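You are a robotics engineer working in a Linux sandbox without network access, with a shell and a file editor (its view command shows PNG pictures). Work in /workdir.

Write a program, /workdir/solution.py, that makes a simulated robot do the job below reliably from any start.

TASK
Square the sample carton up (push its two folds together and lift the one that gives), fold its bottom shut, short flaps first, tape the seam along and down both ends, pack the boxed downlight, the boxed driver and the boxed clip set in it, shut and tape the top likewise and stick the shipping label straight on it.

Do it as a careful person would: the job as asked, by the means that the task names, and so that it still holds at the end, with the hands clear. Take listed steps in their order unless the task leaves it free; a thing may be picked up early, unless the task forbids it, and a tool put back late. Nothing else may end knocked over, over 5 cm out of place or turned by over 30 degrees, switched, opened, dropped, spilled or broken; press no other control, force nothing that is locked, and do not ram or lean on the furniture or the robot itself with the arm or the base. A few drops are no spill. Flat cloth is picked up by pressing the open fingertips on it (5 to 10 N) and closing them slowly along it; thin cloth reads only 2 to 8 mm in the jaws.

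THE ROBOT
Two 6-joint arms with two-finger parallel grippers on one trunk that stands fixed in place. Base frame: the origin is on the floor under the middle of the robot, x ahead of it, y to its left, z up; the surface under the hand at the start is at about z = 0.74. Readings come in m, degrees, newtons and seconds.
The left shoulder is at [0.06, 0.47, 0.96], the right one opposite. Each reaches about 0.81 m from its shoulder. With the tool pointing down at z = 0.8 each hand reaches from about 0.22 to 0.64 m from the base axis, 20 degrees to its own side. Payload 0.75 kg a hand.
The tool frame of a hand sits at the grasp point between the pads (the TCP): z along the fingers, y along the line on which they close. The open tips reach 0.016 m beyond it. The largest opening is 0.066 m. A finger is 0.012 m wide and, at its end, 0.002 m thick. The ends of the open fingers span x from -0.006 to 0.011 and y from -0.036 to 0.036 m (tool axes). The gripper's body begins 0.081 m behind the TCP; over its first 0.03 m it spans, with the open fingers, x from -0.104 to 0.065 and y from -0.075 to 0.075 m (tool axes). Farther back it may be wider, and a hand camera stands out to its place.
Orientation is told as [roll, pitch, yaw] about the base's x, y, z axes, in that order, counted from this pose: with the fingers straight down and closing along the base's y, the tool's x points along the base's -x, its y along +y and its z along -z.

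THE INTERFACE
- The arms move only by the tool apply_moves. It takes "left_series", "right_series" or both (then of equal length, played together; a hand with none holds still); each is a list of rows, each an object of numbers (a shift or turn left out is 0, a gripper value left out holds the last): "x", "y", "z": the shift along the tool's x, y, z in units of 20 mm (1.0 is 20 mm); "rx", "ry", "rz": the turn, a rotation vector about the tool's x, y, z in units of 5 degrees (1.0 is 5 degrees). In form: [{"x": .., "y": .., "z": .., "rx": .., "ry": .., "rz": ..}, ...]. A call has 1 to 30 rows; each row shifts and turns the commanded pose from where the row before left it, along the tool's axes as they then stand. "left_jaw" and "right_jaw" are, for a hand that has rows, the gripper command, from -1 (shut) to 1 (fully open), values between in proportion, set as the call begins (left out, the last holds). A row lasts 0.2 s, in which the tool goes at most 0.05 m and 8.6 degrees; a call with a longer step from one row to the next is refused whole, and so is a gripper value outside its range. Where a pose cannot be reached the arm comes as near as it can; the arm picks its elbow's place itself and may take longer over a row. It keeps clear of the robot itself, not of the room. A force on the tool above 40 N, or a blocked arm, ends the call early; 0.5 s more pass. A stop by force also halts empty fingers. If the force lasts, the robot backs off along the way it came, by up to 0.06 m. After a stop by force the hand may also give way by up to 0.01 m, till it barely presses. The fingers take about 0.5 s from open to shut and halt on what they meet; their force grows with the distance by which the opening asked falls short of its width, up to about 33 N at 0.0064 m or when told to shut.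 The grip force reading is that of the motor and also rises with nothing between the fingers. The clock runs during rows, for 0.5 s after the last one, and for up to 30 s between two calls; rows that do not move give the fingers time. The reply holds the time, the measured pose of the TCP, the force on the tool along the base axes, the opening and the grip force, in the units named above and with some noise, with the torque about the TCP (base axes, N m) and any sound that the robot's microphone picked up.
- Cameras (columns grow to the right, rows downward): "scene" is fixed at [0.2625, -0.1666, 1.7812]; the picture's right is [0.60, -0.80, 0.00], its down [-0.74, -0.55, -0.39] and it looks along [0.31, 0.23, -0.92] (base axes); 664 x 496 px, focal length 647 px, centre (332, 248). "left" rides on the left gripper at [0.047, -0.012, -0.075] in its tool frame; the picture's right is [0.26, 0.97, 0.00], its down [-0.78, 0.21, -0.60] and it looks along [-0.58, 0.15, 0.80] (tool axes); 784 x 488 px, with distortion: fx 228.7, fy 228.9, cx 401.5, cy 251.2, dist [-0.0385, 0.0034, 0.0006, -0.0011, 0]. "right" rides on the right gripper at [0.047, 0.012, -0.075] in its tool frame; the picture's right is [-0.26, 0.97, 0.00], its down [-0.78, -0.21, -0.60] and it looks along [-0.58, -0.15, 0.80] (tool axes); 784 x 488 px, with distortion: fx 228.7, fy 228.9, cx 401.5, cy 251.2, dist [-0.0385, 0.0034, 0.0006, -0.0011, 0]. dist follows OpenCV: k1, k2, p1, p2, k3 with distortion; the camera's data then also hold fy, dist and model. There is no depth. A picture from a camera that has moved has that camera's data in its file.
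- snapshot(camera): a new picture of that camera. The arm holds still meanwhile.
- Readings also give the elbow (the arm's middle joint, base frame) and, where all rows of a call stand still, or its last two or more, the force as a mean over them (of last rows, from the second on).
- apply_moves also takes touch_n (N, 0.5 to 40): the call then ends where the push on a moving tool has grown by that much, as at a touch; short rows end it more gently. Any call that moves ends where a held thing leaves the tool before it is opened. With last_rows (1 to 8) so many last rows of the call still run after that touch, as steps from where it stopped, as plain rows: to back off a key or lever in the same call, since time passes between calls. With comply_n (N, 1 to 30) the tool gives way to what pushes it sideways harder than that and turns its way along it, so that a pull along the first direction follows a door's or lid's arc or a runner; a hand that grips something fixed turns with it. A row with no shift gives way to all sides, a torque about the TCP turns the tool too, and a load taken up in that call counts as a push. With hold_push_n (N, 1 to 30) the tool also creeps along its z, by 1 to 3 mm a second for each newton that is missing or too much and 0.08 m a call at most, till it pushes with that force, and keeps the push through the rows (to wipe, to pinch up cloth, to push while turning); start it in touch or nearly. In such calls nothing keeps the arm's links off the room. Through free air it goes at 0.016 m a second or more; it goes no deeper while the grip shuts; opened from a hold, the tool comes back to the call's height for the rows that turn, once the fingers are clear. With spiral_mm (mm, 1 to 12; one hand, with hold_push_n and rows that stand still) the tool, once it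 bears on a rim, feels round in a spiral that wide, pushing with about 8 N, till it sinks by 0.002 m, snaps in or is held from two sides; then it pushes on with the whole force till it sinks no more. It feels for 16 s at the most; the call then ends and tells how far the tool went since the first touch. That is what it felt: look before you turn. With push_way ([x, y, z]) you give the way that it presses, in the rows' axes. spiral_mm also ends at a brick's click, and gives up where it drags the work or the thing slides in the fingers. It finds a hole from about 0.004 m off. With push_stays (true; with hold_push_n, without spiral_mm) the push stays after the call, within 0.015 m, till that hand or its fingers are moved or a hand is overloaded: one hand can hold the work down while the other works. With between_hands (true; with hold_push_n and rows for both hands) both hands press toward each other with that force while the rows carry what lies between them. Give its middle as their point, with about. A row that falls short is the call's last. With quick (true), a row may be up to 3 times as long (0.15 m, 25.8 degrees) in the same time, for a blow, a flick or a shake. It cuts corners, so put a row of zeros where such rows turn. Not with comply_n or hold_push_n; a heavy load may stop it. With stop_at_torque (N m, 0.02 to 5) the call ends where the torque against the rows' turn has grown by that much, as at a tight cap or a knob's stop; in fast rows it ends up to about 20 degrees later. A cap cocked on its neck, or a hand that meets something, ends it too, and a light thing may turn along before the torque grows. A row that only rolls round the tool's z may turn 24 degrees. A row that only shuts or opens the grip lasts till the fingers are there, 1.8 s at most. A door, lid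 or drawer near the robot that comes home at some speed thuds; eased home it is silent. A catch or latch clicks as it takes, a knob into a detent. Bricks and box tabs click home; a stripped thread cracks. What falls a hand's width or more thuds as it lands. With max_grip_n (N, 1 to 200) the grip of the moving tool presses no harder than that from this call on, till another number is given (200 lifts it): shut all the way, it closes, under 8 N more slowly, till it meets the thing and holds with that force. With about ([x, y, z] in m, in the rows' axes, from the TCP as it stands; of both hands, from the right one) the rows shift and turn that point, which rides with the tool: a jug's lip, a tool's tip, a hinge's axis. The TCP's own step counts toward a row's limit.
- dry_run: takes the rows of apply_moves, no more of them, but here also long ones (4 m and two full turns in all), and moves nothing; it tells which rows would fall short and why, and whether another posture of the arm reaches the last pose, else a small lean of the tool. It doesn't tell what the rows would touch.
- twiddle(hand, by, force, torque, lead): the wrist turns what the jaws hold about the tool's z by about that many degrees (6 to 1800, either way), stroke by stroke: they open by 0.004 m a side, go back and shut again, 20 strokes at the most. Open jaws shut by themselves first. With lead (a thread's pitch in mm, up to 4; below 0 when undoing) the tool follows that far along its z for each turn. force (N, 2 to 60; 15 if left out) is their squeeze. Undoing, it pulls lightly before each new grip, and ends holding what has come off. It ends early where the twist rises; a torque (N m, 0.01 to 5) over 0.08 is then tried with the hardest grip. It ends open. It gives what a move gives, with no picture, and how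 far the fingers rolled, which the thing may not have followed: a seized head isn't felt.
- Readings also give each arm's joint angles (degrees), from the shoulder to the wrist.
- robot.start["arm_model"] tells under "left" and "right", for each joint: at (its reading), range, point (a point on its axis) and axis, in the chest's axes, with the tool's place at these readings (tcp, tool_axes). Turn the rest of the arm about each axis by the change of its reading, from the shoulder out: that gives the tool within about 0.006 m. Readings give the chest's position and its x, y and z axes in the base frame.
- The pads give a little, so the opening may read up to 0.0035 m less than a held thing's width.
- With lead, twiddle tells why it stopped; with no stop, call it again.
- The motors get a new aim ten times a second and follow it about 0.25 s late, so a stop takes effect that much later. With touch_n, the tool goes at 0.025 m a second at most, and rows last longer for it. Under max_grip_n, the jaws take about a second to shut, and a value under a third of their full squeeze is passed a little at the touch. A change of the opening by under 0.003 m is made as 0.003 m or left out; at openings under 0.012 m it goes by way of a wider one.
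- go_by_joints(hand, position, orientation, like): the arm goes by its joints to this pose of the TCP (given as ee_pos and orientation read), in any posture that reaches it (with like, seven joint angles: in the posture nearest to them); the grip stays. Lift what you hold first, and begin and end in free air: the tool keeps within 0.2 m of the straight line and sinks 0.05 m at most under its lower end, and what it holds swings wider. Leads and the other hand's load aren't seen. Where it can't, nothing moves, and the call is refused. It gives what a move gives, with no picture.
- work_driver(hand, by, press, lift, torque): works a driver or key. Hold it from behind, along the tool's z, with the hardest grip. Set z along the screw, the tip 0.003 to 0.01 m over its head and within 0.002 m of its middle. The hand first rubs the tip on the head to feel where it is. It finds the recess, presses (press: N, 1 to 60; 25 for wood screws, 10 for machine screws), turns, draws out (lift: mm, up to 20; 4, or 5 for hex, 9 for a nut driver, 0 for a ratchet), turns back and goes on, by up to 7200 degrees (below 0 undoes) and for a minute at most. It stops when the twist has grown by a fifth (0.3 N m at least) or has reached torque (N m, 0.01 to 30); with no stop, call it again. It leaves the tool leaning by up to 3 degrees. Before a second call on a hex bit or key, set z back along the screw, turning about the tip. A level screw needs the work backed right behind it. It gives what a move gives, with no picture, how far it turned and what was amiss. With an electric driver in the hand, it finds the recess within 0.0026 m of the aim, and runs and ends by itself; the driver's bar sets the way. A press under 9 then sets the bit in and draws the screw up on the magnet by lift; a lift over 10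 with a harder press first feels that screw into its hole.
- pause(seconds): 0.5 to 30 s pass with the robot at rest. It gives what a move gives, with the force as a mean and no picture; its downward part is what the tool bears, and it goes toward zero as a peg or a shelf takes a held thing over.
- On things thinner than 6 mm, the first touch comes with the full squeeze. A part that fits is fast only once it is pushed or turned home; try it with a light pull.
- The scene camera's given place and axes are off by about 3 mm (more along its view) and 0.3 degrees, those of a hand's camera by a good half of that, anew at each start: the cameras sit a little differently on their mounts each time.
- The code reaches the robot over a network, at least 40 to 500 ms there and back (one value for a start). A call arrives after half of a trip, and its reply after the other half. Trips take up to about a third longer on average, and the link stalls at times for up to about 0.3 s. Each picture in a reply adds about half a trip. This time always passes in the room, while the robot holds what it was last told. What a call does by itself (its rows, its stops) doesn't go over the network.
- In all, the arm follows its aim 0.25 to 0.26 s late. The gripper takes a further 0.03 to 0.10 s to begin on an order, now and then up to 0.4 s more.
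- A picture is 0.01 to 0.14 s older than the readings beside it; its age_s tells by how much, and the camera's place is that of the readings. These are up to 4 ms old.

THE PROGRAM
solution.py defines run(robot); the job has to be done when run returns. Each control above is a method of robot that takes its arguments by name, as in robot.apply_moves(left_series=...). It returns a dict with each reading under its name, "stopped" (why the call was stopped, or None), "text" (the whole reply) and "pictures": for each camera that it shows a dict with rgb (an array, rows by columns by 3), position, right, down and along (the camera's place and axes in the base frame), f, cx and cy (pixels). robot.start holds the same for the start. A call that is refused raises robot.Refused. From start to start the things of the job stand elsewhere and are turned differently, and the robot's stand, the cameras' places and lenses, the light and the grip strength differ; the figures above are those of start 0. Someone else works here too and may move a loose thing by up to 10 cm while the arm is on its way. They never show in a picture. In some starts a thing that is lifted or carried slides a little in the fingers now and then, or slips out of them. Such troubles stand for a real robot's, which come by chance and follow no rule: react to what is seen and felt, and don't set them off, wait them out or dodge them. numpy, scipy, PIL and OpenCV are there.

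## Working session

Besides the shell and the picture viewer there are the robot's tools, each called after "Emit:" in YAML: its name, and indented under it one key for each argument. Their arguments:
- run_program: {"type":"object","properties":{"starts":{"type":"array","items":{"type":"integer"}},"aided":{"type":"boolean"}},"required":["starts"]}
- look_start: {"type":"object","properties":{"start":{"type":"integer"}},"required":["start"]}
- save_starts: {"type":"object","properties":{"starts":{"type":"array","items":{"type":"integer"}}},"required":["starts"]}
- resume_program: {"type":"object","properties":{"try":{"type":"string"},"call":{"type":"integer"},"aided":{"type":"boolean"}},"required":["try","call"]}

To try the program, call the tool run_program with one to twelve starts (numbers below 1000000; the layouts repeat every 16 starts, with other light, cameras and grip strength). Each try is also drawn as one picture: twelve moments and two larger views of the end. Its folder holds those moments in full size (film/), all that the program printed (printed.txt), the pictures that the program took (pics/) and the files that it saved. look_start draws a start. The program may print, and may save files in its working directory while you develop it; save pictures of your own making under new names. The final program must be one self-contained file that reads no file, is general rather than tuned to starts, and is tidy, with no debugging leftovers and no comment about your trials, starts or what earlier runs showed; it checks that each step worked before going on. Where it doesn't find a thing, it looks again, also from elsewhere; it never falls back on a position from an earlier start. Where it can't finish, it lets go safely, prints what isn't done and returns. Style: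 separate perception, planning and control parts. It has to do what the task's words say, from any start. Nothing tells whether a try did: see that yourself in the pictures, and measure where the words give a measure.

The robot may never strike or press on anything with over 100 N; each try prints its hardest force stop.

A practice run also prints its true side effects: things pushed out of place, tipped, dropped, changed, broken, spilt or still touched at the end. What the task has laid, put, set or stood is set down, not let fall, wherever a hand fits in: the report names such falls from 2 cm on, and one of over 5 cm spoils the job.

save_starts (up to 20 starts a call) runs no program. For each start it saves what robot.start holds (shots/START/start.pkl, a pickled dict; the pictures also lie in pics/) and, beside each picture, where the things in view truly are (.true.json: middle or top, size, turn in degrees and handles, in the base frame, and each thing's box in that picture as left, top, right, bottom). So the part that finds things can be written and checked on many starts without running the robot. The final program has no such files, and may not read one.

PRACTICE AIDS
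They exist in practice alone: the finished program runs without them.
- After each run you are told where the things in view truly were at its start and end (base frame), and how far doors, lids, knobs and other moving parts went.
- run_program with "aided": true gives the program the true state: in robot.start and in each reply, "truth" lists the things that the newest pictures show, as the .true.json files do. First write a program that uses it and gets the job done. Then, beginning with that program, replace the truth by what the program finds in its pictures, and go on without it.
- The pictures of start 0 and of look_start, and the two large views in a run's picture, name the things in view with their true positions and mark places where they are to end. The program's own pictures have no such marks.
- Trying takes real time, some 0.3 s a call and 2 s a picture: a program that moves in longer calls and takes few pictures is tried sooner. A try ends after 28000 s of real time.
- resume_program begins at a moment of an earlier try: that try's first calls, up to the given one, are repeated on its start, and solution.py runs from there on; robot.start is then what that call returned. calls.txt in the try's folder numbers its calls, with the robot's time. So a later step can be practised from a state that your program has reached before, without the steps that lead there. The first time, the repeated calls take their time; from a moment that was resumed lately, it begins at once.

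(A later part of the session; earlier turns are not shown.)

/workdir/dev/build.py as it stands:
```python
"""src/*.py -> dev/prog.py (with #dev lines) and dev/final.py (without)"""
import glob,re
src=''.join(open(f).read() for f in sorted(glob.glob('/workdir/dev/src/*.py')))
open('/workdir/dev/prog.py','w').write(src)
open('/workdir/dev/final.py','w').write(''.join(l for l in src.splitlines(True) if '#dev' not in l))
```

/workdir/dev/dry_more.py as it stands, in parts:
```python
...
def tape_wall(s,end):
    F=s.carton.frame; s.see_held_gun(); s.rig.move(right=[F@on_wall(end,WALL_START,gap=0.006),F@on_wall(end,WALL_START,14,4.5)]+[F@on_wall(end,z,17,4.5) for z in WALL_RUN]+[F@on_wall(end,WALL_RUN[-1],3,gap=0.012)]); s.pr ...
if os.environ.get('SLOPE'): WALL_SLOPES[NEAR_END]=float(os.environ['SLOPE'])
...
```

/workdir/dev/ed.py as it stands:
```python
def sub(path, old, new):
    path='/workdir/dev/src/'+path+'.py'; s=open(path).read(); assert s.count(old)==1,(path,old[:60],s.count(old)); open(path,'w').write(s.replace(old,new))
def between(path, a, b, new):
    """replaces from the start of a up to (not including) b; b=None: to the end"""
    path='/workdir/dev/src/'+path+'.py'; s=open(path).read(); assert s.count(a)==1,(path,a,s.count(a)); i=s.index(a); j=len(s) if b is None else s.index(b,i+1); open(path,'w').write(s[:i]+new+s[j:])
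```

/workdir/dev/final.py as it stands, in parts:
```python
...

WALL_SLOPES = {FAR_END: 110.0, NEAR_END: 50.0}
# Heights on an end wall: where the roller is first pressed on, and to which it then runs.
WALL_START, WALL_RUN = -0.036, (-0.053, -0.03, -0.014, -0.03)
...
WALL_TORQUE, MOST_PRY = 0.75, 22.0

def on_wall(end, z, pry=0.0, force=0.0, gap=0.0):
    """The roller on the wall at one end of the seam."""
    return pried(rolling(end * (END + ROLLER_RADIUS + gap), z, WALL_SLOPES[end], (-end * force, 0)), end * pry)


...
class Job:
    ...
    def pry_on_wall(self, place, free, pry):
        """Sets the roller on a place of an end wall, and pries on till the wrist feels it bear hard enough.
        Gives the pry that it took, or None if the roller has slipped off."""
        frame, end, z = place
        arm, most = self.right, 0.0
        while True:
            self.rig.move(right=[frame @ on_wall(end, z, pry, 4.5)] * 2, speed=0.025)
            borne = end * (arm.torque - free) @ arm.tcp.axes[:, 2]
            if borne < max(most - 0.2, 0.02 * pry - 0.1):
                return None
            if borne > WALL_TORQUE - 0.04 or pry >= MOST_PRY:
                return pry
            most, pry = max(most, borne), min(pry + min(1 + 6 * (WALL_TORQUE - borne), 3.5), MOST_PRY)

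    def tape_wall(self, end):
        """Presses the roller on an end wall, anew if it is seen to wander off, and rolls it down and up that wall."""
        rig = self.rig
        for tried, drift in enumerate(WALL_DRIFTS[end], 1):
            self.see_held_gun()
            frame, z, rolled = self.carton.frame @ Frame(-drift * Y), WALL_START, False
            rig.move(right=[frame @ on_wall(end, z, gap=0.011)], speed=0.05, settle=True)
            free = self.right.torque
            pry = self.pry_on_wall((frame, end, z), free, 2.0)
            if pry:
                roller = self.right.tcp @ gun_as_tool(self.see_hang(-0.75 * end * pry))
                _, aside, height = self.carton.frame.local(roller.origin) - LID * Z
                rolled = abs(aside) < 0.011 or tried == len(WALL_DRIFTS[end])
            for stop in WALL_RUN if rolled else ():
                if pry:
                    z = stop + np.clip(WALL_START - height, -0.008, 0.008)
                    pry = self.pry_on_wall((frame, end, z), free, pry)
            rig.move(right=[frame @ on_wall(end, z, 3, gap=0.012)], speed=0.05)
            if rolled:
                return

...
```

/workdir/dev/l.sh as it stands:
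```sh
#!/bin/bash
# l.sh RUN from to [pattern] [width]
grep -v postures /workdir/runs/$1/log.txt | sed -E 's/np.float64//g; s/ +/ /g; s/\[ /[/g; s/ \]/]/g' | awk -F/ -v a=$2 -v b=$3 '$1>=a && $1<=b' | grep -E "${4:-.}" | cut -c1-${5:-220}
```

View /workdir/pics/m.png

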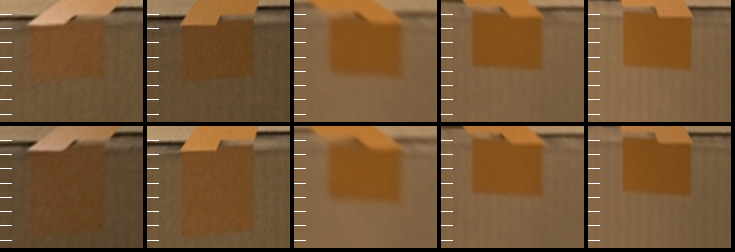

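```bash
cd /workdir; cat > /tmp/e.py <<'E'
from ed import *
between('47_plan_tape','WALL_SLOPES = ','def on_wall','''# The near wall takes no steeper gun: the strip of tape that runs down to the roller would lean on its edge.
WALL_SLOPES = {FAR_END: 110.0, NEAR_END: 35.0}
# Heights on an end wall: where the roller is first pressed on, and to which it then runs.
WALL_START, WALL_RUNS = -0.036, {FAR_END: (-0.053, -0.008), NEAR_END: (-0.057, -0.016)}
# How far the roller wanders sideways at the first, second and third press, as the handle shifts in the jaws.
WALL_DRIFTS = {FAR_END: (-0.005, -0.002, -0.002), NEAR_END: (0.006, 0.0, 0.0)}
# The torque about the grip with which the roller bears hard enough for the tape to stick, and the widest pry.
WALL_TORQUES, MOST_PRY = {FAR_END: 0.86, NEAR_END: 0.68}, 23.0


''')
sub('60_job','''            if borne > WALL_TORQUE - 0.04 or pry >= MOST_PRY:
                return pry
            most, pry = max(most, borne), min(pry + min(1 + 6 * (WALL_TORQUE - borne), 3.5), MOST_PRY)''','''            if borne > WALL_TORQUES[end] or pry >= MOST_PRY:
                return pry
            most, pry = max(most, borne), min(pry + min(1 + 6 * (WALL_TORQUES[end] - borne), 3.5), MOST_PRY)''')
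sub('60_job','for stop in WALL_RUN if','for stop in WALL_RUNS[end] if')
E
./py /tmp/e.py; python3 dev/build.py; sed -i 's/for z in WALL_RUN\]/for z in WALL_RUNS[end]]/; s/WALL_RUN\[-1\]/WALL_RUNS[end][-1]/' dev/dry_more.py;  dev/l.sh 095_start21 0 2000 "T est.*(downlight)|TROUBLE|table|MARK" 150 | awk '!s[substr($0,index($0," "))]++' | head -32; dev/l.sh 095_start5 0 2000 "T est.*(downlight)" 150 | head -3
```

```text
65/113 table 0.19200000000000006 0.5760000000000011 [676. 204. 740.]
66/128 === MARK before making room
69/128 T est [591. 184. 761.] 74 boxed downlight [588 186 761] yaw -106.0 tilt 0
78/139 T est [590. 187. 761.] 74 boxed downlight [588 186 761] yaw -106.0 tilt 0
95/168 T est [598. 300. 761.] 90 boxed downlight [596 299 761] yaw -90.0 tilt 0
120/219 === MARK before squaring the carton up
171/396 === MARK before standing it up
193/453 === MARK before folding the bottom's short flaps
213/544 === MARK before shutting and taping the bottom
278/716 === MARK before tape
410/957 === MARK before again [1]
663/1438 === MARK before turning the carton over
685/1500 === MARK before packing the downlight
691/1500 T est [746. -12. 761.] 144 boxed downlight [596 299 761] yaw -90.0 tilt 0
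691/1500 TROUBLE OutOfReach the downlight cannot be taken so that it goes into the carton pack:2759 plan_putting_in:2777
709/1500 T est [741. -11. 768.] 144 boxed downlight [596 299 761] yaw -90.0 tilt 0
69/128 T est [590. 184. 761.] 74 boxed downlight [588 186 761] yaw -106.0 tilt 0
78/138 T est [590. 187. 761.] 74 boxed downlight [588 186 761] yaw -106.0 tilt 0
94/164 T est [601. 300. 761.] 90 boxed downlight [599 298 761] yaw -90.0 tilt 0
```

```bash
cd /workdir && ls && wc -l dev/src/*.py && cat solution.py && ls runs 2>/dev/null | tail -30
```

```text
dev
pics
py
runs
shots
show_true.py
solution.py
start0
   227 dev/src/10_geometry.py
   229 dev/src/20_shapes.py
   624 dev/src/30_perception.py
    71 dev/src/40_planning.py
   191 dev/src/42_plan_room.py
   133 dev/src/44_plan_carton.py
    81 dev/src/46_plan_flaps.py
   122 dev/src/47_plan_tape.py
    68 dev/src/48_plan_packing.py
    72 dev/src/49_plan_label.py
   275 dev/src/50_control.py
   859 dev/src/60_job.py
  2952 total
import sys; sys.path.insert(0,'/workdir/dev')
import harness
def run(robot): harness.run(robot,tries=3,steps=1)
091_start0
091_start10
091_start11
091_start12
091_start13
091_start2
091_start3
091_start4
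091_start6
091_start7
091_start8
091_start9
092_start8
093_start4
094_start4
095_start1
095_start14
095_start15
095_start17
095_start2
095_start21
095_start4
095_start42
095_start5
095_start7
095_start8
095_start9
096_start101
097_start1
098_start14
```

```bash
cd /workdir && cat dev/src/60_job.py
```

```text
# ======================================================================================
# The job
# ======================================================================================

def columns(pairs):
    """Pairs of frames as the paths of the two hands."""
    return dict(zip(HANDS, map(list, zip(*pairs))))


def placed(frame, pairs):
    return columns([(frame @ left, frame @ right) for left, right in pairs])


class Job:
    """The steps of the job, and what is known of the things. A step may be begun anew after a trouble."""

    def __init__(self, robot):
        self.rig = Rig(robot)
        self.left, self.right = self.rig.left, self.rig.right
        self.scene = self.work = self.carton = None
        self.expected = []
        self.box_grip = self.label_grip = None
        self.gun_start = self.gun_home = self.gun_lift = self.hang = None

    def steps(self):
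        return [("finding the things", self.learn_arms),
                ("making room", self.make_room),
                ("squaring the carton up", self.square_up),
                ("standing it up", self.stand_up),
                ("folding the bottom's short flaps", self.fold_short_flaps),
                ("shutting and taping the bottom", self.seal),
                ("turning the carton over", self.turn_over),
                *[("packing the " + name, partial(self.pack, name)) for name in BOX_SIZES],
                ("folding the top's short flaps", self.fold_short_flaps),
                ("shutting and taping the top", self.seal),
                ("laying the label on", self.lay_label),
                ("pressing the label on", self.press_label),
                ("putting the tape gun back", self.return_gun)]

    # ---- troubles

    def persist(self, step, hands=HANDS, tries=3):
        """Does a step. After a trouble it lets go with these hands, looks at the carton, and begins anew."""
        for tried in range(1, tries + 1):
            try:
                if tried > 1 and self.scene:
                    self.see_carton()
                return step()
            except Exception as trouble:
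                DEV.trouble(self)  #dev
                print("Trouble:", trouble)
                for hand in hands[::-1]:
                    self.let_go(hand)
                if tried == tries:
                    raise

    def let_go(self, hand):
        """Puts back what a hand still holds, opens it, backs it off and parks it."""
        rig, arm = self.rig, self.rig.arms[hand]
        with suppress(Trouble):
            if arm.load == "tape gun" and arm.opening > 0.012:
                self.put_gun_back()
            elif arm.load in BOX_SIZES and arm.opening > 0.02:
                rig.move(**{hand: [arm.aim.shifted(Z * max(0.0, TABLE + 0.26 - arm.aim.origin[2]))]}, speed=0.08)
                self.set_down(hand, self.scene.boxes[arm.load], above=0.2)
        arm.unload()
        if not arm.parked:
            with suppress(Trouble):
                rig.grip(hand, min(WIDEST, arm.opening + 0.015))
                rig.move(**{hand: [arm.aim.pushing().shifted(0.01 * Z - 0.04 * arm.aim.axes[:, 2])]}, speed=0.05)
            with suppress(Trouble):
                self.park(hand)

    # ---- getting about

    def park(self, *hands):
        """Takes the hands up and out to their own sides."""
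        for arm in (self.rig.arms[hand] for hand in hands if not self.rig.arms[hand].parked):
            home = self.rig.calibration.true_tcp(arm.hand, PARKED) @ arm.tool
            raised = arm.aim.pushing().shifted(Z * max(0.0, 1.06 - arm.aim.origin[2]))
            aside = raised.shifted((home.origin - raised.origin) * [0.5, 0.7, 0])
            paths = ([raised, home], [home]) if arm.planned[4] > 0 else ()
            for path in (*paths, [raised, aside], [aside], [raised]):
                if arm.can_hurry(path):
                    self.rig.move(**{arm.hand: path}, speed=FAST)
                    break
            self.rig.swing(arm.hand, PARKED)

    def approach(self, hand, path, opening=None):
        """Takes a hand to the first frame of a path, high in free air, in a posture that suits all of it."""
        arm, jaws = self.rig.arms[hand], None if opening is None else {hand: opening}
        top = max(arm.aim.origin[2], path[0].origin[2])
        way = [frame.pushing().shifted(Z * (top - frame.origin[2])) for frame in (arm.aim, path[0])]
        if not arm.can_hurry(way + path[:1], path):
            self.park(hand)
            way = [path[0]]
            if not arm.can_hurry(path[:1], path):
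                self.rig.swing(hand, arm.posture_for(path))
        self.rig.move(**{hand: way + path[:1]}, speed=FAST, jaws=jaws)

    # ---- looking

    def tour(self, hand, poses):
        """The views of a parked hand from those of the poses that it reaches."""
        views = []
        for pose in poses:
            if self.rig.arms[hand].can_hurry([pose]):
                self.rig.move(**{hand: [pose]}, speed=FAST, jaws={hand: WIDEST})
                views.append(self.rig.look(hand))
        self.park(hand)
        return views

    def search(self, what, find, near, views=None):
        """What find() makes of the views. Where that is nothing, the parked hands look again from elsewhere."""
        views = views or self.rig.look_around()
        found = find(views)
        for hand in sorted(HANDS, key=lambda hand: -SIDE[hand] * near[1]):
            if found is None and self.rig.arms[hand].parked:
                DEV.log("ELSEWHERE", what, hand, getattr(DEV, "fits", ""))  #dev
                views += self.tour(hand, lookouts(hand, near))
                found = find(views)
        if found is None:
            raise Trouble(f"the {what} is not to be seen")
        return found

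    def see_flat_carton(self):
        find = partial(find_flat_carton, near=place_of(self.carton.frame), screen=self.scene.obstacles())
        place = self.search("flat carton", find, self.carton.frame.origin)
        self.carton = flat_carton(*place)
        DEV.carton(self, "flat")  #dev
        return place

    def see_carton(self, views=None):
        """Looks whether the carton has become as expected or is as it was, and how it stands."""
        guesses = self.expected + [self.carton]
        DEV.guessed(self, guesses)  #dev
        find = partial(find_carton, guesses=guesses, screen=self.scene.obstacles())
        self.carton, self.expected = self.search("carton", find, guesses[0].frame.origin, views), []
        DEV.carton(self, "seen " + DEV.fits)  #dev

    def see_box(self, name, views=None):
        def find(views):
            return (find_box(views, name, place_of(known.frame), known.floor, screen)
                    or find_box(views, name, screen=screen))

        known, screen = self.scene.boxes[name], self.scene.obstacles(but=name) + self.carton.solids()
        box = self.search(name, find, known.frame.origin, views)
        box.frame = box.frame.turned(turn(Z, 180 * (box.frame.axes[:, 0] @ known.frame.axes[:, 0] < 0)))
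        self.scene.boxes[name] = box
        DEV.things("est %s %.0f" % ((box.frame.origin * 1000).round(), box.frame.yaw), name)  #dev
        return box

    def see_gun(self, views=None):
        def find(views):
            return find_gun(views, place_of(self.scene.gun), screen) or find_gun(views, screen=screen)

        screen = self.scene.obstacles(but="gun") + self.carton.solids()
        self.scene.gun = self.search("tape gun", find, self.scene.gun.origin, views)
        DEV.things("est %s %.0f" % ((self.scene.gun.origin * 1000).round(), self.scene.gun.yaw), "gun")  #dev
        return self.scene.gun

    def see_hang(self, pry=0.0):
        """How the gun hangs in the hand now; it is thought to be turned so much farther than it was."""
        arm, guess = self.right, self.hang + np.r_[ZERO, pry * Z]
        fit = fit_held_gun(self.rig.look("right"), self.rig.look("scene"), arm.tcp @ GUN_GRIP.inverse(), guess)
        DEV.log("   pressed" if pry else "   in hand", fit.numbers * [1e3, 1e3, 1e3, 1, 1, 1], fit.matched, fit.expected)  #dev
        if arm.opening < 0.012:
            raise Trouble("the tape gun is not in the hand")
        return fit.numbers if fit.share > 0.33 else guess

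    def see_held_gun(self, most_slip=0.03):
        """Looks how the gun hangs in the hand, and makes its roller the tool."""
        self.hang = self.see_hang()
        self.right.tool = gun_as_tool(self.hang)
        if self.hang[0] > most_slip:
            raise Trouble("the tape gun has slid in the fingers")

    def see_seam(self):
        """Sees to it that the flaps stay shut by themselves, and gives the parts of the seam that are bare."""
        views = self.rig.look_around()
        self.see_carton(views)
        self.check_shut()
        for hand, end in (("right", FAR_END), ("left", NEAR_END)):
            views += self.tour(hand, plan_end_views(self.carton, end))
        return bare_parts(views, self.carton, self.scene.obstacles() + self.carton.solids())

    def see_label(self, near, views=None):
        find = partial(find_laid_label, near=near, screen=self.carton.solids())
        label = self.search("label", find, near.origin, views)
        DEV.things("est %s %.1f" % ((label.origin * 1000).round(), label.yaw), "shipping")  #dev
        return label

    def learn_arms(self):
        """Finds out where the hands truly are from many views of the flat carton, and finds the things."""
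        rig = self.rig
        views = [rig.look("scene")]
        for hand in HANDS:
            rig.swing(hand, PARKED)
        views += rig.look_around()
        rig.calibration.learn_tints(views)
        place = guess_flat_carton([rig.calibration.correct(view) for view in views])
        for hand in HANDS:
            views += self.tour(hand, calibration_tour(hand, np.r_[place[:2], TABLE]))
        place, shares = calibrate(rig.calibration, views, place)
        DEV.log("cal", place * [1000, 1000, 1], (np.array(shares) * 100).astype(int), *[rig.calibration.of_arm(h)[0] for h in HANDS])  #dev
        if sorted(shares)[3] < 0.55:
            raise Trouble("the views of the carton do not agree")
        self.carton = flat_carton(*place)
        DEV.carton(self, "flat")  #dev
        left, right = (np.array([0.45, y, TABLE]) for y in (0.25, -0.35))
        self.scene = Scene(*find_table(views), self.search("label", find_label, right, views),
                           self.search("tape gun", find_gun, right, views),
                           {name: self.search(name, partial(find_box, name=name), left, views) for name in BOX_SIZES})
        self.gun_start = self.scene.gun
        DEV.log("table", self.scene.front, self.scene.left, self.scene.leaflet.origin * 1000)  #dev

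    # ---- making room

    def make_room(self):
        """Sets the boxes aside and slides the flat carton to where both arms can open it."""
        views = self.rig.look_around()
        for name in BOX_SIZES:
            self.see_box(name, views)
        self.work = choose_work_place(self.scene)
        start, goal = self.see_flat_carton(), choose_flat_place(self.scene, self.work)
        zone = work_zone(self.scene, [start, (start + goal) / 2, goal])
        astray = [name for name, box in self.scene.boxes.items()
                  if zone.distance(box.solids().skin()).min() < 0 or not is_handy(self.scene, name, box)]
        while astray:
            moved = next((name for name in astray if self.set_aside(name, zone)), None)
            if moved:
                astray.remove(moved)
            elif not any(self.hand_over(name) or self.draw_in(name) for name in astray):
                raise Trouble(f"the {astray[0]} cannot be set aside")
        self.park("left")
        start = self.see_flat_carton()
        if norm((start - goal) / [0.012, 0.015, 5]) > 1:
            self.slide_flat_carton(start, goal)
            if norm((self.see_flat_carton() - goal) / [0.025, 0.03, 10]) > 1:
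                raise Trouble("the flat carton has not slid to its place")

    def set_aside(self, name, zone):
        """Sets a box outside the zone with the left hand, if that can be done."""
        obstacles = self.scene.obstacles(but=name)
        if not self.carton.lies:
            obstacles = obstacles + self.carton.solids()
        plan = plan_transfer("left", self.scene.boxes[name], storage_places(self.scene, name, zone), obstacles)
        if plan:
            self.transfer("left", name, *plan)
        return plan is not None

    def hand_over(self, name):
        """Has the right hand lay a box on the flat carton for the left one, if that can be done."""
        box, (x, y, _) = self.scene.boxes[name], self.carton.ground.at([-0.02, 0.0, 0.0])
        spots = [lying_box(box.size, x, y, box.frame.yaw + turned, TABLE + 0.011) for turned in (0, 30, -30, 60, -60)]
        plan = plan_transfer("right", box, spots, self.scene.obstacles(but=name)) if box.floor < TABLE + 0.005 else None
        if plan:
            self.park("left")
            self.transfer("right", name, *plan)
            self.park("right")
        return plan is not None

    def draw_in(self, name):
        """Draws a far box nearer with a fingertip on its top, if that can be done."""
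        rig, box = self.rig, self.scene.boxes[name]
        plan = plan_drawing_in(box, self.scene.obstacles(but=name))
        if plan:
            tips, pull = plan
            self.approach("left", [hover_over(tips).pushing(), tips], WIDEST)
            if norm(self.see_box(name, rig.look_around("left")).frame.origin - box.frame.origin) > 0.01:
                raise Trouble(f"the {name} has been moved")
            rig.move(left=[tips.shifted(0.008 * Z).pushing()], settle=True)
            tips = tips.shifted(-Z * rig.press(-Z, left=tips)["left"])
            rig.move(left=[tips.shifted(pull)], speed=0.03)
            DEV.hands(self, "drawn")  #dev
            rig.move(left=[hover_over(tips.shifted(pull)).pushing()])
            self.scene.boxes[name] = Box(box.frame.shifted(pull), box.size)
            if norm(self.see_box(name, rig.look_around("left")).frame.origin - box.frame.origin) < 0.01:
                raise Trouble(f"the {name} does not come nearer")
        return plan is not None

    def transfer(self, hand, name, grip, spot):
        self.pick_box(hand, name, grip)
        self.set_down(hand, spot)
        if norm(self.see_box(name, self.rig.look_around(hand)).frame.origin - spot.frame.origin) > 0.025:
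            raise Trouble(f"the {name} does not lie where it was set")

    def pick_box(self, hand, name, grip):
        rig, arm, known = self.rig, self.rig.arms[hand], self.scene.boxes[name]
        self.approach(hand, [hover_over(known.frame @ grip), known.frame @ grip], WIDEST)
        box = self.see_box(name, rig.look_around(hand))
        if not is_near(known.frame, box.frame, 0.012, 10):
            raise Trouble(f"the {name} has been moved")
        tips = box.frame @ grip
        rig.move(**{hand: [hover_over(tips), tips.shifted(-0.035 * tips.axes[:, 2])]}, settle=True)
< truncated lines 298-572 >
...   rig.move(right=[path[0], path[1].shifted(-0.04 * path[1].axes[:, 2])], settle=True, jaws={"right": GUN_OPENING})
            rig.move(right=path[1:2], speed=0.06)
            rig.grip("right", 0.0)
            rig.move(right=path[1:-1], speed=0.05)
            DEV.peek(self, "slid", "gun", cam="right")  #dev
            rig.grip("right", GUN_OPENING)
            rig.move(right=path[-1:])
            self.park("right")
        if not is_near(self.see_gun(), goal, 0.04, 25):
            raise Trouble("the tape gun does not slide to its place")

    def take_gun(self):
        """Takes the gun by its handle, with the wrist flipped. One that does not lie handy is first slid so."""
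        rig, arm = self.rig, self.right
        if not (is_near(self.see_gun(), self.gun_start, 0.12, 40) and self.plan_gun_lift()):
            self.slide_gun(self.gun_start)
        lift = self.plan_gun_lift()
        if lift:
            rig.swing("right", arm.postures(lift.grip(0.13))[1])
            self.come_over_gun()
            lift = self.gun_lift = self.plan_gun_lift()
        if not lift:
            raise OutOfReach("the tape gun lies so that it cannot be taken")
        rig.move(right=[lift.grip(0.13), lift.grip(0.06)], settle=True, jaws={"right": GUN_OPENING})
        rig.move(right=[lift.grip()] * 3, speed=0.06)
        DEV.hands(self, "at gun")  #dev
        rig.grip("right", 0.0)
        self.hang, arm.tool = lift.hang, gun_as_tool(lift.hang, 90)
        arm.load, arm.weight, arm.weight_centre = "tape gun", GUN_WEIGHT, GUN_GRIP.local(GUN_BALANCE)
        rig.move(right=lift.rollers(), speed=0.1)
        self.see_held_gun()

    def return_gun(self):
        """Sees to it that the gun lies where it was taken from."""
        if self.right.load:
            self.put_gun_back()
            self.park("right")
        self.slide_gun(self.gun_home)

    def put_gun_back(self):
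        """Lays the gun down as it was taken up. It is looked at once more over its place, as it may have slid."""
        rig, arm, lift = self.rig, self.right, self.gun_lift
        away = [self.carton.frame @ roller for roller in plan_leaving_seam()]
        ahead = self.carton.frame.local(arm.aim.origin)
        if ahead[1] < 0.1:
            rise = arm.aim.pushing().shifted(Z * max(0.0, LID + 0.04 - ahead[2]))
            rig.move(right=[rise] + away[1 if ahead[0] > 0 else 2:])
        for stops in (1, 2):
            self.see_held_gun(math.inf)
            DEV.gun(self, "back")  #dev
            arm.tool = FINGERTIP
            ways = (replace(lift, sweep=sweep, lean=lift.lean + more).laying(self.hang)
                    for more in (0, 4) for sweep in GUN_SWEEPS)
            path = first_good(ways, arm.spare, 4.0)
            DEV.log("   lay", arm.spare(path))  #dev
            rig.move(right=path[:stops], settle=stops == 2)
        rig.move(right=path[2:], speed=0.06)
        self.scene.gun = lift.gun
        arm.unload()
        rig.move(right=[arm.aim] * 2)
        rig.grip("right", GUN_OPENING)
        rig.move(right=[arm.aim.shifted(0.13 * Z).turned(turn(lift.gun.axes[:, 0], 6) @ turn(lift.gun.axes[:, 1], -6))])

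    def pry_on_wall(self, place, free, pry):
        """Sets the roller on a place of an end wall, and pries on till the wrist feels it bear hard enough.
        Gives the pry that it took, or None if the roller has slipped off."""
        frame, end, z = place
        arm, most = self.right, 0.0
        while True:
            self.rig.move(right=[frame @ on_wall(end, z, pry, 4.5)] * 2, speed=0.025)
            borne = end * (arm.torque - free) @ arm.tcp.axes[:, 2]
            DEV.log("      pry %.1f borne %.2f op %.1f" % (pry, borne, arm.opening * 1000))  #dev
            if borne < max(most - 0.2, 0.02 * pry - 0.1):
                return None
            if borne > WALL_TORQUES[end] or pry >= MOST_PRY:
                return pry
            most, pry = max(most, borne), min(pry + min(1 + 6 * (WALL_TORQUES[end] - borne), 3.5), MOST_PRY)

    def tape_wall(self, end):
        """Presses the roller on an end wall, anew if it is seen to wander off, and rolls it down and up that wall."""
        rig = self.rig
        for tried, drift in enumerate(WALL_DRIFTS[end], 1):
            self.see_held_gun()
            frame, z, rolled = self.carton.frame @ Frame(-drift * Y), WALL_START, False
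            rig.move(right=[frame @ on_wall(end, z, gap=0.011)], speed=0.05, settle=True)
            DEV.gun(self, "ready")  #dev
            rig.heard.clear()  #dev
            free = self.right.torque
            pry = self.pry_on_wall((frame, end, z), free, 2.0)
            DEV.gun(self, "z %.0f pry %d rips %d" % (z * 1000, pry or -1, rig.times_heard("rip")), ())  #dev
            if pry:
                roller = self.right.tcp @ gun_as_tool(self.see_hang(-0.75 * end * pry))
                _, aside, height = self.carton.frame.local(roller.origin) - LID * Z
                DEV.gun(self, "seen %.0f %.0f" % (aside * 1000, height * 1000), ())  #dev
                rolled = abs(aside) < 0.011 or tried == len(WALL_DRIFTS[end])
            for stop in WALL_RUNS[end] if rolled else ():
                if pry:
                    z = stop + np.clip(WALL_START - height, -0.008, 0.008)
                    pry = self.pry_on_wall((frame, end, z), free, pry)
                    DEV.gun(self, "run %.0f p%d rips %d" % (z * 1000, pry or -1, rig.times_heard("rip")))  #dev
            rig.move(right=[frame @ on_wall(end, z, 3, gap=0.012)], speed=0.05)
            if rolled:
                return

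    def land_on_top(self):
        """Presses the roller on the seam close to its far end, and gives the carton's frame as it is felt."""
        rig, frame = self.rig, self.carton.frame
        for inside in (0.016, 0.028):
            rig.move(right=[frame @ on_top(-END - 0.018, gap=0.012, slope=95), frame @ on_top(inside - END, gap=0.012)], speed=0.08)
            self.see_held_gun()
            rig.move(right=[frame @ on_top(inside - END, gap=0.008)], speed=0.05, settle=True)
            lower = rig.press(-Z, right=frame @ on_top(inside - END, 9))["right"]
            DEV.gun(self, "on top %.0f" % (lower * 1000))  #dev
            if lower < 0.012:
                return frame.shifted(-lower * Z)
        raise Trouble("the roller slips off the carton's edge")

    def tape_top(self):
        """Runs the roller along the seam. The left hand gives way to it once the tape holds the flaps."""
        rig, arm, frame = self.rig, self.right, self.carton.frame
        rig.heard.clear()  #dev
        seam = self.land_on_top()
        rig.move(right=[seam @ on_top(-0.04, 9)], speed=0.03)
        DEV.gun(self, "third rips %d" % rig.times_heard("rip"))  #dev
        rig.move(left=[frame @ holding_seam(0).shifted([0.01, 0, 0.02]), frame @ holding_aside(up=0.02)], settle=True)
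        rig.press(-Z, left=frame @ holding_aside(8))
        rig.move(right=[seam @ on_top(END - 0.04, 9)], speed=0.03)
        height = arm.aim.origin[2]
        self.see_held_gun()
        seam = seam.shifted(Z * (arm.aim.origin[2] - height))
        rig.move(right=[seam @ on_top(END - 0.002, 9)], speed=0.03)
        DEV.gun(self, "end rips %d" % rig.times_heard("rip"))  #dev
        rig.move(right=[frame @ on_top(END - 0.002, gap=0.01)], speed=0.05)

    def hold_seam(self):
        frame = self.carton.frame
        way = [frame @ holding_seam(0).shifted(up * Z) for up in (0.09, 0.015)]
        self.approach("left", way + [frame @ holding_aside()], WIDEST)
        self.rig.move(left=way[1:], settle=True)
        self.rig.press(-Z, left=frame @ holding_seam(13))

    def tape_seam(self, parts):
        """Runs the gun up the far end, along the top and down the near end, but past ends that are not named."""
        rig = self.rig
        if self.left.parked:
            self.hold_seam()
        try:
            self.persist(self.take_gun, ("right",))
        finally:
            self.expected = [self.carton.with_flaps(90, 90, *long) for long in ((90, 90), (45, 90), (90, 45), (45, 45))]
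        frame = self.carton.frame
        rig.move(right=[frame @ on_wall(FAR_END, 0.03, gap=0.04)])
        if FAR_END in parts:
            rig.move(right=[frame @ on_wall(FAR_END, WALL_START, gap=0.015)])
            self.tape_wall(FAR_END)
        self.tape_top()
        if NEAR_END in parts:
            rig.move(left=[self.left.aim.pushing(-18 * Z)], speed=0.03)
            rig.move(right=[frame @ on_wall(NEAR_END, z, gap=gap) for z, gap in ((0.018, 0.005), (0.0, 0.015), (WALL_START, 0.015))], speed=0.08)
            self.tape_wall(NEAR_END)
        rig.move(right=[frame @ plan_leaving_seam()[0]], speed=0.08)
        rig.move(left=[frame @ holding_aside(up=up) for up in (0.0, 0.06)])
        self.park("left")
        with suppress(Trouble):
            self.persist(self.return_gun, ("right",))

    # ---- packing

    def pack(self, name):
        """Packs a box, unless it has slipped into the carton already, and sees that it is in there."""
        if seen_inside(self.rig.look_around(), self.carton, name) < 0.3:
            self.place_carton(choose_packing_place(self.scene), 180)
            self.put_in(name, *self.plan_putting_in(name))
            inside = seen_inside(self.rig.look_around("left"), self.carton, name)
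            DEV.things("inside %.2f" % inside, "boxed")  #dev
            self.park("left")
            if inside < 0.3:
                raise Trouble(f"the {name} is not to be seen in the carton")
        del self.scene.boxes[name]

    def plan_putting_in(self, name):
        """The grip on a box and its turn in the carton. A box that does not lie handy is first set so."""
        for _ in range(3):
            plan = plan_packing(self.see_box(name), name, self.carton, self.scene.obstacles(but=name) + self.carton.solids())
            if plan:
                return plan
            zone = Solids([block([-0.17, -0.15, -0.1], [0.17, 0.15, 0.1])]).placed(self.carton.frame)
            if not (self.set_aside(name, zone) or self.draw_in(name)):
                break
            self.park("left")
        raise OutOfReach(f"the {name} cannot be taken so that it goes into the carton")

    def put_in(self, name, grip, turned):
        rig = self.rig
        self.pick_box("left", name, grip)
        rig.move(left=[over_carton(self.left.aim)])
        self.see_carton()
        size = self.scene.boxes[name].size
        way_in = plan_way_in(self.carton, berth(self.carton, name, size, turned) @ grip)
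        rig.move(left=carrying("left", self.left.aim, way_in[0], size, grip))
        rig.move(left=way_in[1:2], speed=0.06, settle=True)
        rig.move(left=way_in[2:], speed=0.04)
        DEV.peek(self, "in", name)  #dev
        rig.grip("left", size[1] + 0.007)
        self.left.unload()
        rig.move(left=way_in[2:3], speed=0.05)
        if name == "downlight":
            shove = plan_shoving(self.carton, way_in[-1])
            rig.move(left=shove[:1], speed=0.05)
            rig.move(left=shove[1:], speed=0.04, jaws={"left": 0.0})
            way_in = plan_way_in(self.carton, shove[-1])
        rig.move(left=way_in[1::-1], speed=0.08)

    # ---- the label

    def take_label(self):
        """Peels the label off its feeder, and makes the hinge of its pinched third the tool."""
        rig, arm = self.rig, self.right
        grip = self.label_grip = plan_label_grip(arm, self.scene, self.carton)
        lay = [frame @ grip.tips for frame in grip.laying(self.carton.frame @ LABEL_PLACE)]
        self.approach("right", grip.taking(self.scene.label) + grip.peeling(self.scene.label) + lay, LABEL_OPENING)
        known, self.scene.label = self.scene.label, self.see_label(self.scene.label, rig.look_around("right"))
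        if norm(self.scene.label.origin - known.origin) > 0.015:
            raise Trouble("the label has been moved")
        take = grip.taking(self.scene.label)
        rig.move(right=take[:3], speed=0.1, settle=True)
        rig.move(right=take[3:], speed=0.04, settle=True)
        DEV.peek(self, "at label", "shipping")  #dev
        rig.grip("right", 0.0)
        rig.move(right=grip.peeling(self.scene.label), speed=0.04)
        arm.tool = FINGERTIP @ grip.tips.inverse()

    def lay_label(self):
        """Lays the label along the carton's top, beside the seam. The left hand holds it there while the right one leaves."""
        rig, arm = self.rig, self.right
        self.take_label()
        self.see_carton()
        grip, place = self.label_grip, self.carton.frame @ LABEL_PLACE
        lay = grip.laying(place)
        rig.move(right=lay[:2], speed=0.1, settle=True)
        find = partial(fit_held_label, held=arm.pose, droops=LABEL_DROOPS, screen=self.carton.solids())
        arm.tool = arm.tcp.inverse() @ self.search("label in the hand", find, place.origin)
        DEV.things("held, goal %s %.1f" % ((place.origin * 1000).round(), place.yaw), "shipping")  #dev
        rig.move(right=lay[1:2], speed=0.04, settle=True)
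        rig.move(right=lay[2:], speed=0.02)
        arm.unload()
        self.dab(place, [(THIRD, 0.0), (0.01, 0.0), (0.028, 0.0)])
        rig.grip("right", 0.012)
        leave = grip.leaving(arm.aim)
        rig.move(right=leave[:2], speed=0.02)
        DEV.peek(self, "out", "shipping")  #dev
        rig.move(right=leave[2:])
        self.park("right")

    def press_label(self):
        self.dab(self.carton.frame @ LABEL_PLACE, [(x * THIRD, y) for y in (0.0, 0.024, -0.024) for x in (0, -1.1, 1.1)])
        self.rig.move(left=[self.left.aim.pushing().shifted(0.07 * Z)])
        self.park("left")
        self.see_carton()
        label = self.see_label(self.carton.frame @ LABEL_PLACE)
        if abs(wrap(label.yaw - self.carton.frame.yaw, 180)) > 8:
            raise Trouble("the label lies askew")

    def dab(self, label, spots):
        """Presses the left fingertips on one spot of the label after another, and stays on the last."""
        rig = self.rig
        if self.left.parked:
            self.approach("left", [dabbing(label, *spots[0], up=0.08), dabbing(label, THIRD), dabbing(label, -THIRD)], 0.0)
        else:
            rig.move(left=[self.left.aim.pushing().shifted(0.012 * Z)], speed=0.04)
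        rig.move(left=[dabbing(label, *spots[0], up=0.012)], settle=True)
        label = label.shifted(-Z * rig.press(-Z, left=dabbing(label, *spots[0], 8))["left"])
        path = [self.left.aim]
        for spot in spots[1:]:
            path += [path[-1].pushing().shifted(0.01 * Z), dabbing(label, *spot, up=0.01)] + [dabbing(label, *spot, 8)] * 3
        rig.move(left=path[1:], speed=0.04)


def run(robot):
    job = Job(robot)
    steps = job.steps()
    for done, (_, step) in enumerate(steps):
        try:
            job.persist(step)
        except Exception:
            print("Not done:", "; ".join(words for words, _ in steps[done:]))
            return
    print("The carton is packed, taped and labelled.")
```

```bash
cd /workdir && sed -n 296,575p dev/src/60_job.py
```

```text
        tips = box.frame @ grip
        rig.move(**{hand: [hover_over(tips), tips.shifted(-0.035 * tips.axes[:, 2])]}, settle=True)
        rig.move(**{hand: [tips]}, speed=0.06, settle=True)
        rig.grip(hand, 0.0)
        DEV.hands(self, "at " + name)  #dev
        arm.load, self.box_grip = name, aligned(grip)
        rig.move(**{hand: [hover_over(tips)]})
        DEV.hands(self, "has " + name)  #dev
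        if abs(arm.opening - box.size[1]) > 0.006:
            raise Trouble(f"the {name} is not in the hand")

    def set_down(self, hand, spot, above=0.0):
        """Carries the box that a hand holds to a spot, and sets it down there."""
        rig, arm, tips = self.rig, self.rig.arms[hand], spot.frame @ self.box_grip
        way = carrying(hand, arm.aim, hover_over(tips).shifted(above * Z), spot.size, self.box_grip)
        rig.move(**{hand: way + [tips.shifted(0.015 * Z)]}, settle=True)
        rig.move(**{hand: [tips.shifted(0.001 * Z)]}, speed=0.04)
        rig.grip(hand, WIDEST)
        self.scene.boxes[arm.load] = spot
        arm.unload()
        rig.move(**{hand: [hover_over(tips)]})

    def slide_flat_carton(self, start, goal):
        """Presses on the flat carton near its folds and slides it."""
        course = [pressing_flat(place, 0, 8) for place in [start] + plan_flat_slide(self.scene, start, goal)]
        above = [pressing_flat(start, 0.08, 0), pressing_flat(start, 0.01, 0)]
        for hand, path in columns(above + course).items():
            self.approach(hand, path, 0.0)
        self.rig.move(**columns(above[1:]), settle=True)
        lower = self.rig.press(-Z, **dict(zip(HANDS, course[0])))
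        self.rig.move(**{hand: [tips.shifted(-lower[hand] * Z) for tips in path]
                         for hand, path in columns(course[1:]).items()}, speed=0.04)
        DEV.hands(self, "slid %s" % lower)  #dev
        self.rig.move(**columns([pressing_flat(goal, 0.005, 0), pressing_flat(goal, 0.08, 0)]), speed=0.06)
        self.carton = flat_carton(*goal)
        self.park(*HANDS)

    # ---- squaring the carton up and turning it

    def square_up(self):
        """Opens the flat carton, and bends it past square for a while so that it springs back to square."""
        for _ in range(4):
            if self.carton.corner > 82:
                return
            if self.carton.corner < 16:
                self.lift_fold()
            else:
                self.overbend()
            self.park(*HANDS)
            self.see_carton()
        raise Trouble("the carton does not stay square")

    def expect_lying(self, ground, *corners):
        self.expected = [lying_carton(*ground.origin[:2], ground.yaw + 90, corner) for corner in corners]

    def lift_fold(self):
        """Pushes the two folds together, lifts the one that gives, and lets it down to where it then rests."""
        rig = self.rig
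        near, lift, lower = (placed(self.carton.ground, part) for part in plan_opening())
        for hand in HANDS:
            self.approach(hand, near[hand] + lift[hand], 0.0)
        self.expect_lying(self.carton.ground, 30, 55)
        rig.move(**{hand: near[hand][1:2] for hand in HANDS}, settle=True)
        rig.move(**{hand: near[hand][2:] for hand in HANDS}, speed=0.04, settle=True)
        rig.move(**lift, speed=0.025)
        DEV.peek(self, "arc")  #dev
        rig.wait(15)
        rig.move(**lower, speed=0.06)

    def overbend(self):
        def slid(far):
            return self.carton.ground @ Frame(-far * Y)

        rig = self.rig
        slide = first_good(np.arange(0, 0.3, 0.02), lambda far: self.right.best_spare(
            [slid(far - 0.015) @ tips for tips in plan_overbend()[0]]), 8.0)
        DEV.log("   slide", slide)  #dev
        near, lift = (placed(self.carton.ground, part) for part in plan_straddling(self.carton.corner, slide))
        for hand, opening in zip(HANDS, (0.0, STRADDLE - 0.004)):
            self.approach(hand, near[hand] + lift[hand], opening)
        self.expect_lying(slid(slide), 90, 65, 40)
        rig.move(**near, settle=True)
        rig.move(**lift, speed=0.035)
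        DEV.peek(self, "square")  #dev
        ground = slid(slide - (self.left.pose.origin - self.left.aim.origin) @ self.carton.ground.axes[:, 1])
        ground = ground.shifted(-Z * (rig.press(-Z, right=ground @ astride_fold(88, 0, (3.5, -14)))["right"] + 0.001))
        rig.move(left=[ground @ at_fold(0.2, 0.04, -43), ground @ at_fold(0.3, 0.28, -30)])
        there, back = ([ground @ frame for frame in part] for part in plan_overbend())
        rig.move(right=there, speed=0.03, jaws={"right": STRADDLE})
        DEV.peek(self, "over")  #dev
        rig.wait(45)
        rig.move(right=back, speed=0.06, jaws={"right": STRADDLE + 0.004})

    def tumble(self, plan, goal):
        rig, paths = self.rig, {hand: plan.paths(hand) for hand in HANDS}
        for hand, opening in zip(HANDS, (WIDEST, 0.0)):
            self.approach(hand, sum(paths[hand], []), opening)
        self.expected = [goal]
        for stage, speed in enumerate((0.15, 0.02, 0.06, 0.06)):
            rig.move(**{hand: paths[hand][stage] for hand in HANDS}, speed=speed, settle=stage == 0)
            DEV.peek(self, "tumble %d" % stage) if stage == 2 else None  #dev
        self.park(*HANDS)
        self.see_carton()

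    def stand_up(self):
        """Stands the carton on its top flaps."""
        if self.carton.lies:
            self.tumble(plan_standing_up(self.carton, self.work), upright_carton(*self.work, 90))
        if self.carton.lies:
            raise Trouble("the carton has not stood up")

    def turn_over(self):
        goal = upright_carton(*choose_packing_place(self.scene), 180, closed_below=True)
        if not self.carton.closed_below:
            self.tumble(plan_flip(self.carton, goal), goal)
        if not self.carton.closed_below:
            raise Trouble("the carton has not turned over")

    def place_carton(self, place, yaw):
        """Pinches a long flap and draws the upright carton over the table, unless it already stands there."""
        rig = self.rig
        for _ in range(3):
            start = self.carton.frame
            goal = standing(*place, start.origin[2], yaw)
            if is_near(start, goal, 0.02, 7):
                return
            path = first_good((plan_drag(start, goal, *pinch) for pinch in PINCHES), self.right.best_spare, 8.0)
            self.approach("right", path, 0.04)
            rig.move(right=path[1:2], speed=0.08, settle=True)
            self.expected = [replace(self.carton, frame=start.blend(goal, share)) for share in (1, 0.5)]
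            rig.grip("right", 0.0)
            rig.move(right=path[1:-1], speed=0.04)
            rig.grip("right", 0.04)
            rig.move(right=path[-1:])
            self.park("right")
            self.see_carton()
        raise Trouble("the carton cannot be drawn to its place")

    # ---- the flaps

    def fold_short_flaps(self):
        """Folds the short flaps well past shut and keeps them so for a while, that they stay down."""
        rig, (most, rest) = self.rig, (126, 75) if self.carton.closed_below else (156, 99)
        if min(self.carton.upper[SHORT]) > 60:
            return
        self.place_carton(self.work, 90)
        near, fold, away = ({hand: [self.carton.frame @ tips for tips in plan_short_flap(hand, most)[k]]
                             for hand in HANDS} for k in range(3))
        for hand in HANDS:
            self.approach(hand, near[hand] + fold[hand], 0.0)
        rig.move(**near, settle=True)
        self.expected = [self.carton.with_flaps(*short, 0, 0) for short in ((rest, rest), (rest, 20), (20, rest))]
        rig.move(**fold, speed=0.04)
        DEV.peek(self, "shorts")  #dev
        rig.wait(50)
        rig.move(**away, speed=0.08)
        self.park(*HANDS)
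        self.see_carton()
        if min(self.carton.upper[SHORT]) < 60:
            raise Trouble("a short flap does not stay down")

    def bend_far_flap(self):
        """The left hand pinches its long flap and bends it so far that it stays half folded.

        Short flaps that stand up would bar it, so the right hand holds those down till it is over them.
        """
        rig, frame, barred = self.rig, self.carton.frame, min(self.carton.upper[SHORT]) < 93
        wedge = [frame @ wedging(z) for z in (0.12, 0.04, -0.032)]
        near = [frame @ pinching_far_flap(0, 0.07).shifted(up * Z) for up in (0.04, 0.0)]
        bend = [frame @ pinching_far_flap(angle) for angle in (0, 10, 20, 30, 42, 53, 64, 75)]
        self.approach("left", near + bend, 0.04)
        rig.move(left=near[1:], settle=True)
        if barred:
            self.approach("right", wedge, WIDEST)
            rig.move(right=wedge[1:2], settle=True)
            rig.move(right=wedge[2:], speed=0.03)
            DEV.peek(self, "wedged")  #dev
        rig.move(left=bend[:1], speed=0.06, settle=True)
        rig.grip("left", 0.0)
        self.expected = [self.carton.with_flaps(*np.maximum(self.carton.upper[SHORT], 87), 0, 38)]
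        rig.move(left=bend[:5], speed=0.03)
        if barred:
            rig.grip("right", 0.03)
            rig.move(right=wedge[1::-1] + [wedge[0].shifted(0.12 * frame.axes[:, 1])], speed=0.08)
        rig.move(left=bend[5:], speed=0.03)
        DEV.peek(self, "onward")  #dev
        rig.wait(40)
        rig.move(left=bend[:3:-1], speed=0.04)
        rig.grip("left", 0.03)
        rig.move(left=[frame @ pinching_far_flap(42, 0.07)], speed=0.06)
        self.park(*HANDS)
        self.see_carton()
        if self.carton.upper[3] < 25:
            raise Trouble("the long flap does not stay bent")

    def come_to_flap(self, hand, near, fold):
        near = [self.carton.frame @ tips for tips in near]
        self.approach(hand, near + fold, WIDEST if hand == "left" else 0.0)
        self.rig.move(**{hand: near}, settle=True)

    def fold_long_flaps(self):
        """Folds both long flaps shut, and leaves the left hand holding them."""
        rig = self.rig
        if self.carton.upper[2] < 15:
            self.place_carton(self.work, SEAM)
        if self.carton.upper[3] < 25:
            self.bend_far_flap()
        frame, (first, pairs) = self.carton.frame, plan_long_flaps()
        first, fold = [frame @ tips for tips in first], placed(frame, pairs)
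        self.come_to_flap("left", way_to_flap(on_far_flap, 25), first + fold["left"])
        self.expected = [self.carton.with_flaps(90, 90, *long) for long in ((90, 90), (40, 90), (90, 45), (45, 45))]
        rig.move(left=first + fold["left"][:1], speed=0.03)
        DEV.peek(self, "first")  #dev
        self.come_to_flap("right", way_to_flap(on_near_flap), fold["right"])
        rig.move(**fold, speed=0.03)
        DEV.peek(self, "longs")  #dev
        rig.press(-Z, left=frame @ holding_seam(13))
        rig.move(right=[self.right.aim.pushing().shifted(frame.axes @ [-0.03, 0.09, 0.09])])
        self.park("right")
        self.see_carton()
        DEV.hands(self, "held")  #dev
        self.check_shut()

    def check_shut(self):
        if min(self.carton.upper[LONG]) < SHUT:
            self.expected = [self.carton.with_flaps(90, 90, 45, 45)]
            raise Trouble("the long flaps are not shut")

    # ---- taping

    def seal(self):
        """Shuts the long flaps and tapes them, and tapes again what is then seen to be bare."""
        if min(self.carton.upper[LONG]) < SHUT:
            self.fold_long_flaps()
            DEV.here(self, "tape")  #dev
        bare = self.see_seam() if self.left.parked else SEAM_PARTS
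        for _ in range(3):
            if bare:
                self.tape_seam(bare)
                bare = self.see_seam()
                DEV.here(self, "again %s" % bare) if bare else None  #dev
        if bare:
            print("Not done: some of a seam is still bare")

    def plan_gun_lift(self):
        """How the gun can be taken from where it lies, or None."""
        def spare(lift):
            path = lift.taking()
            return max((self.right.spare(path, joints) for joints in self.right.postures(path[0])[1:]), default=0.0)

        lifts = (GunLift(self.scene.gun, *lean, sweep) for lean in GUN_LEANS for sweep in GUN_SWEEPS)
        lift = first_good(lifts, spare, 6.0)
        DEV.log("   lift", lift.lean, lift.pitch, lift.sweep, spare(lift))  #dev
        return lift if spare(lift) > 1 else None

    def come_over_gun(self):
        """Opens the right hand above the gun, and sees from there that it still lies as it did."""
        known = self.scene.gun
        self.rig.grip("right", WIDEST)
        if not is_near(known, self.see_gun(self.rig.look_around("right")), 0.015, 10):
            raise Trouble("the tape gun has been moved")
        self.gun_home = self.gun_home or self.scene.gun

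    def slide_gun(self, goal):
        """Slides the lying gun over the table to a place, unless it is there."""
        rig, arm = self.rig, self.right
        for _ in range(4):
            gun = self.see_gun()
            if is_near(gun, goal, 0.025, 15):
                return
            paths = plan_gun_slides(gun, goal, self.scene.obstacles(but="gun") + self.carton.solids())
            path = next((path for path in paths if arm.best_spare(path) > 3), None)
            if path is None or gun.axes[2, 2] < 0:
                raise OutOfReach("the tape gun lies so that it cannot be taken")
            self.approach("right", path)
            self.come_over_gun()
            rig.move(right=[path[0], path[1].shifted(-0.04 * path[1].axes[:, 2])], settle=True, jaws={"right": GUN_OPENING})
            rig.move(right=path[1:2], speed=0.06)
            rig.grip("right", 0.0)
            rig.move(right=path[1:-1], speed=0.05)
```

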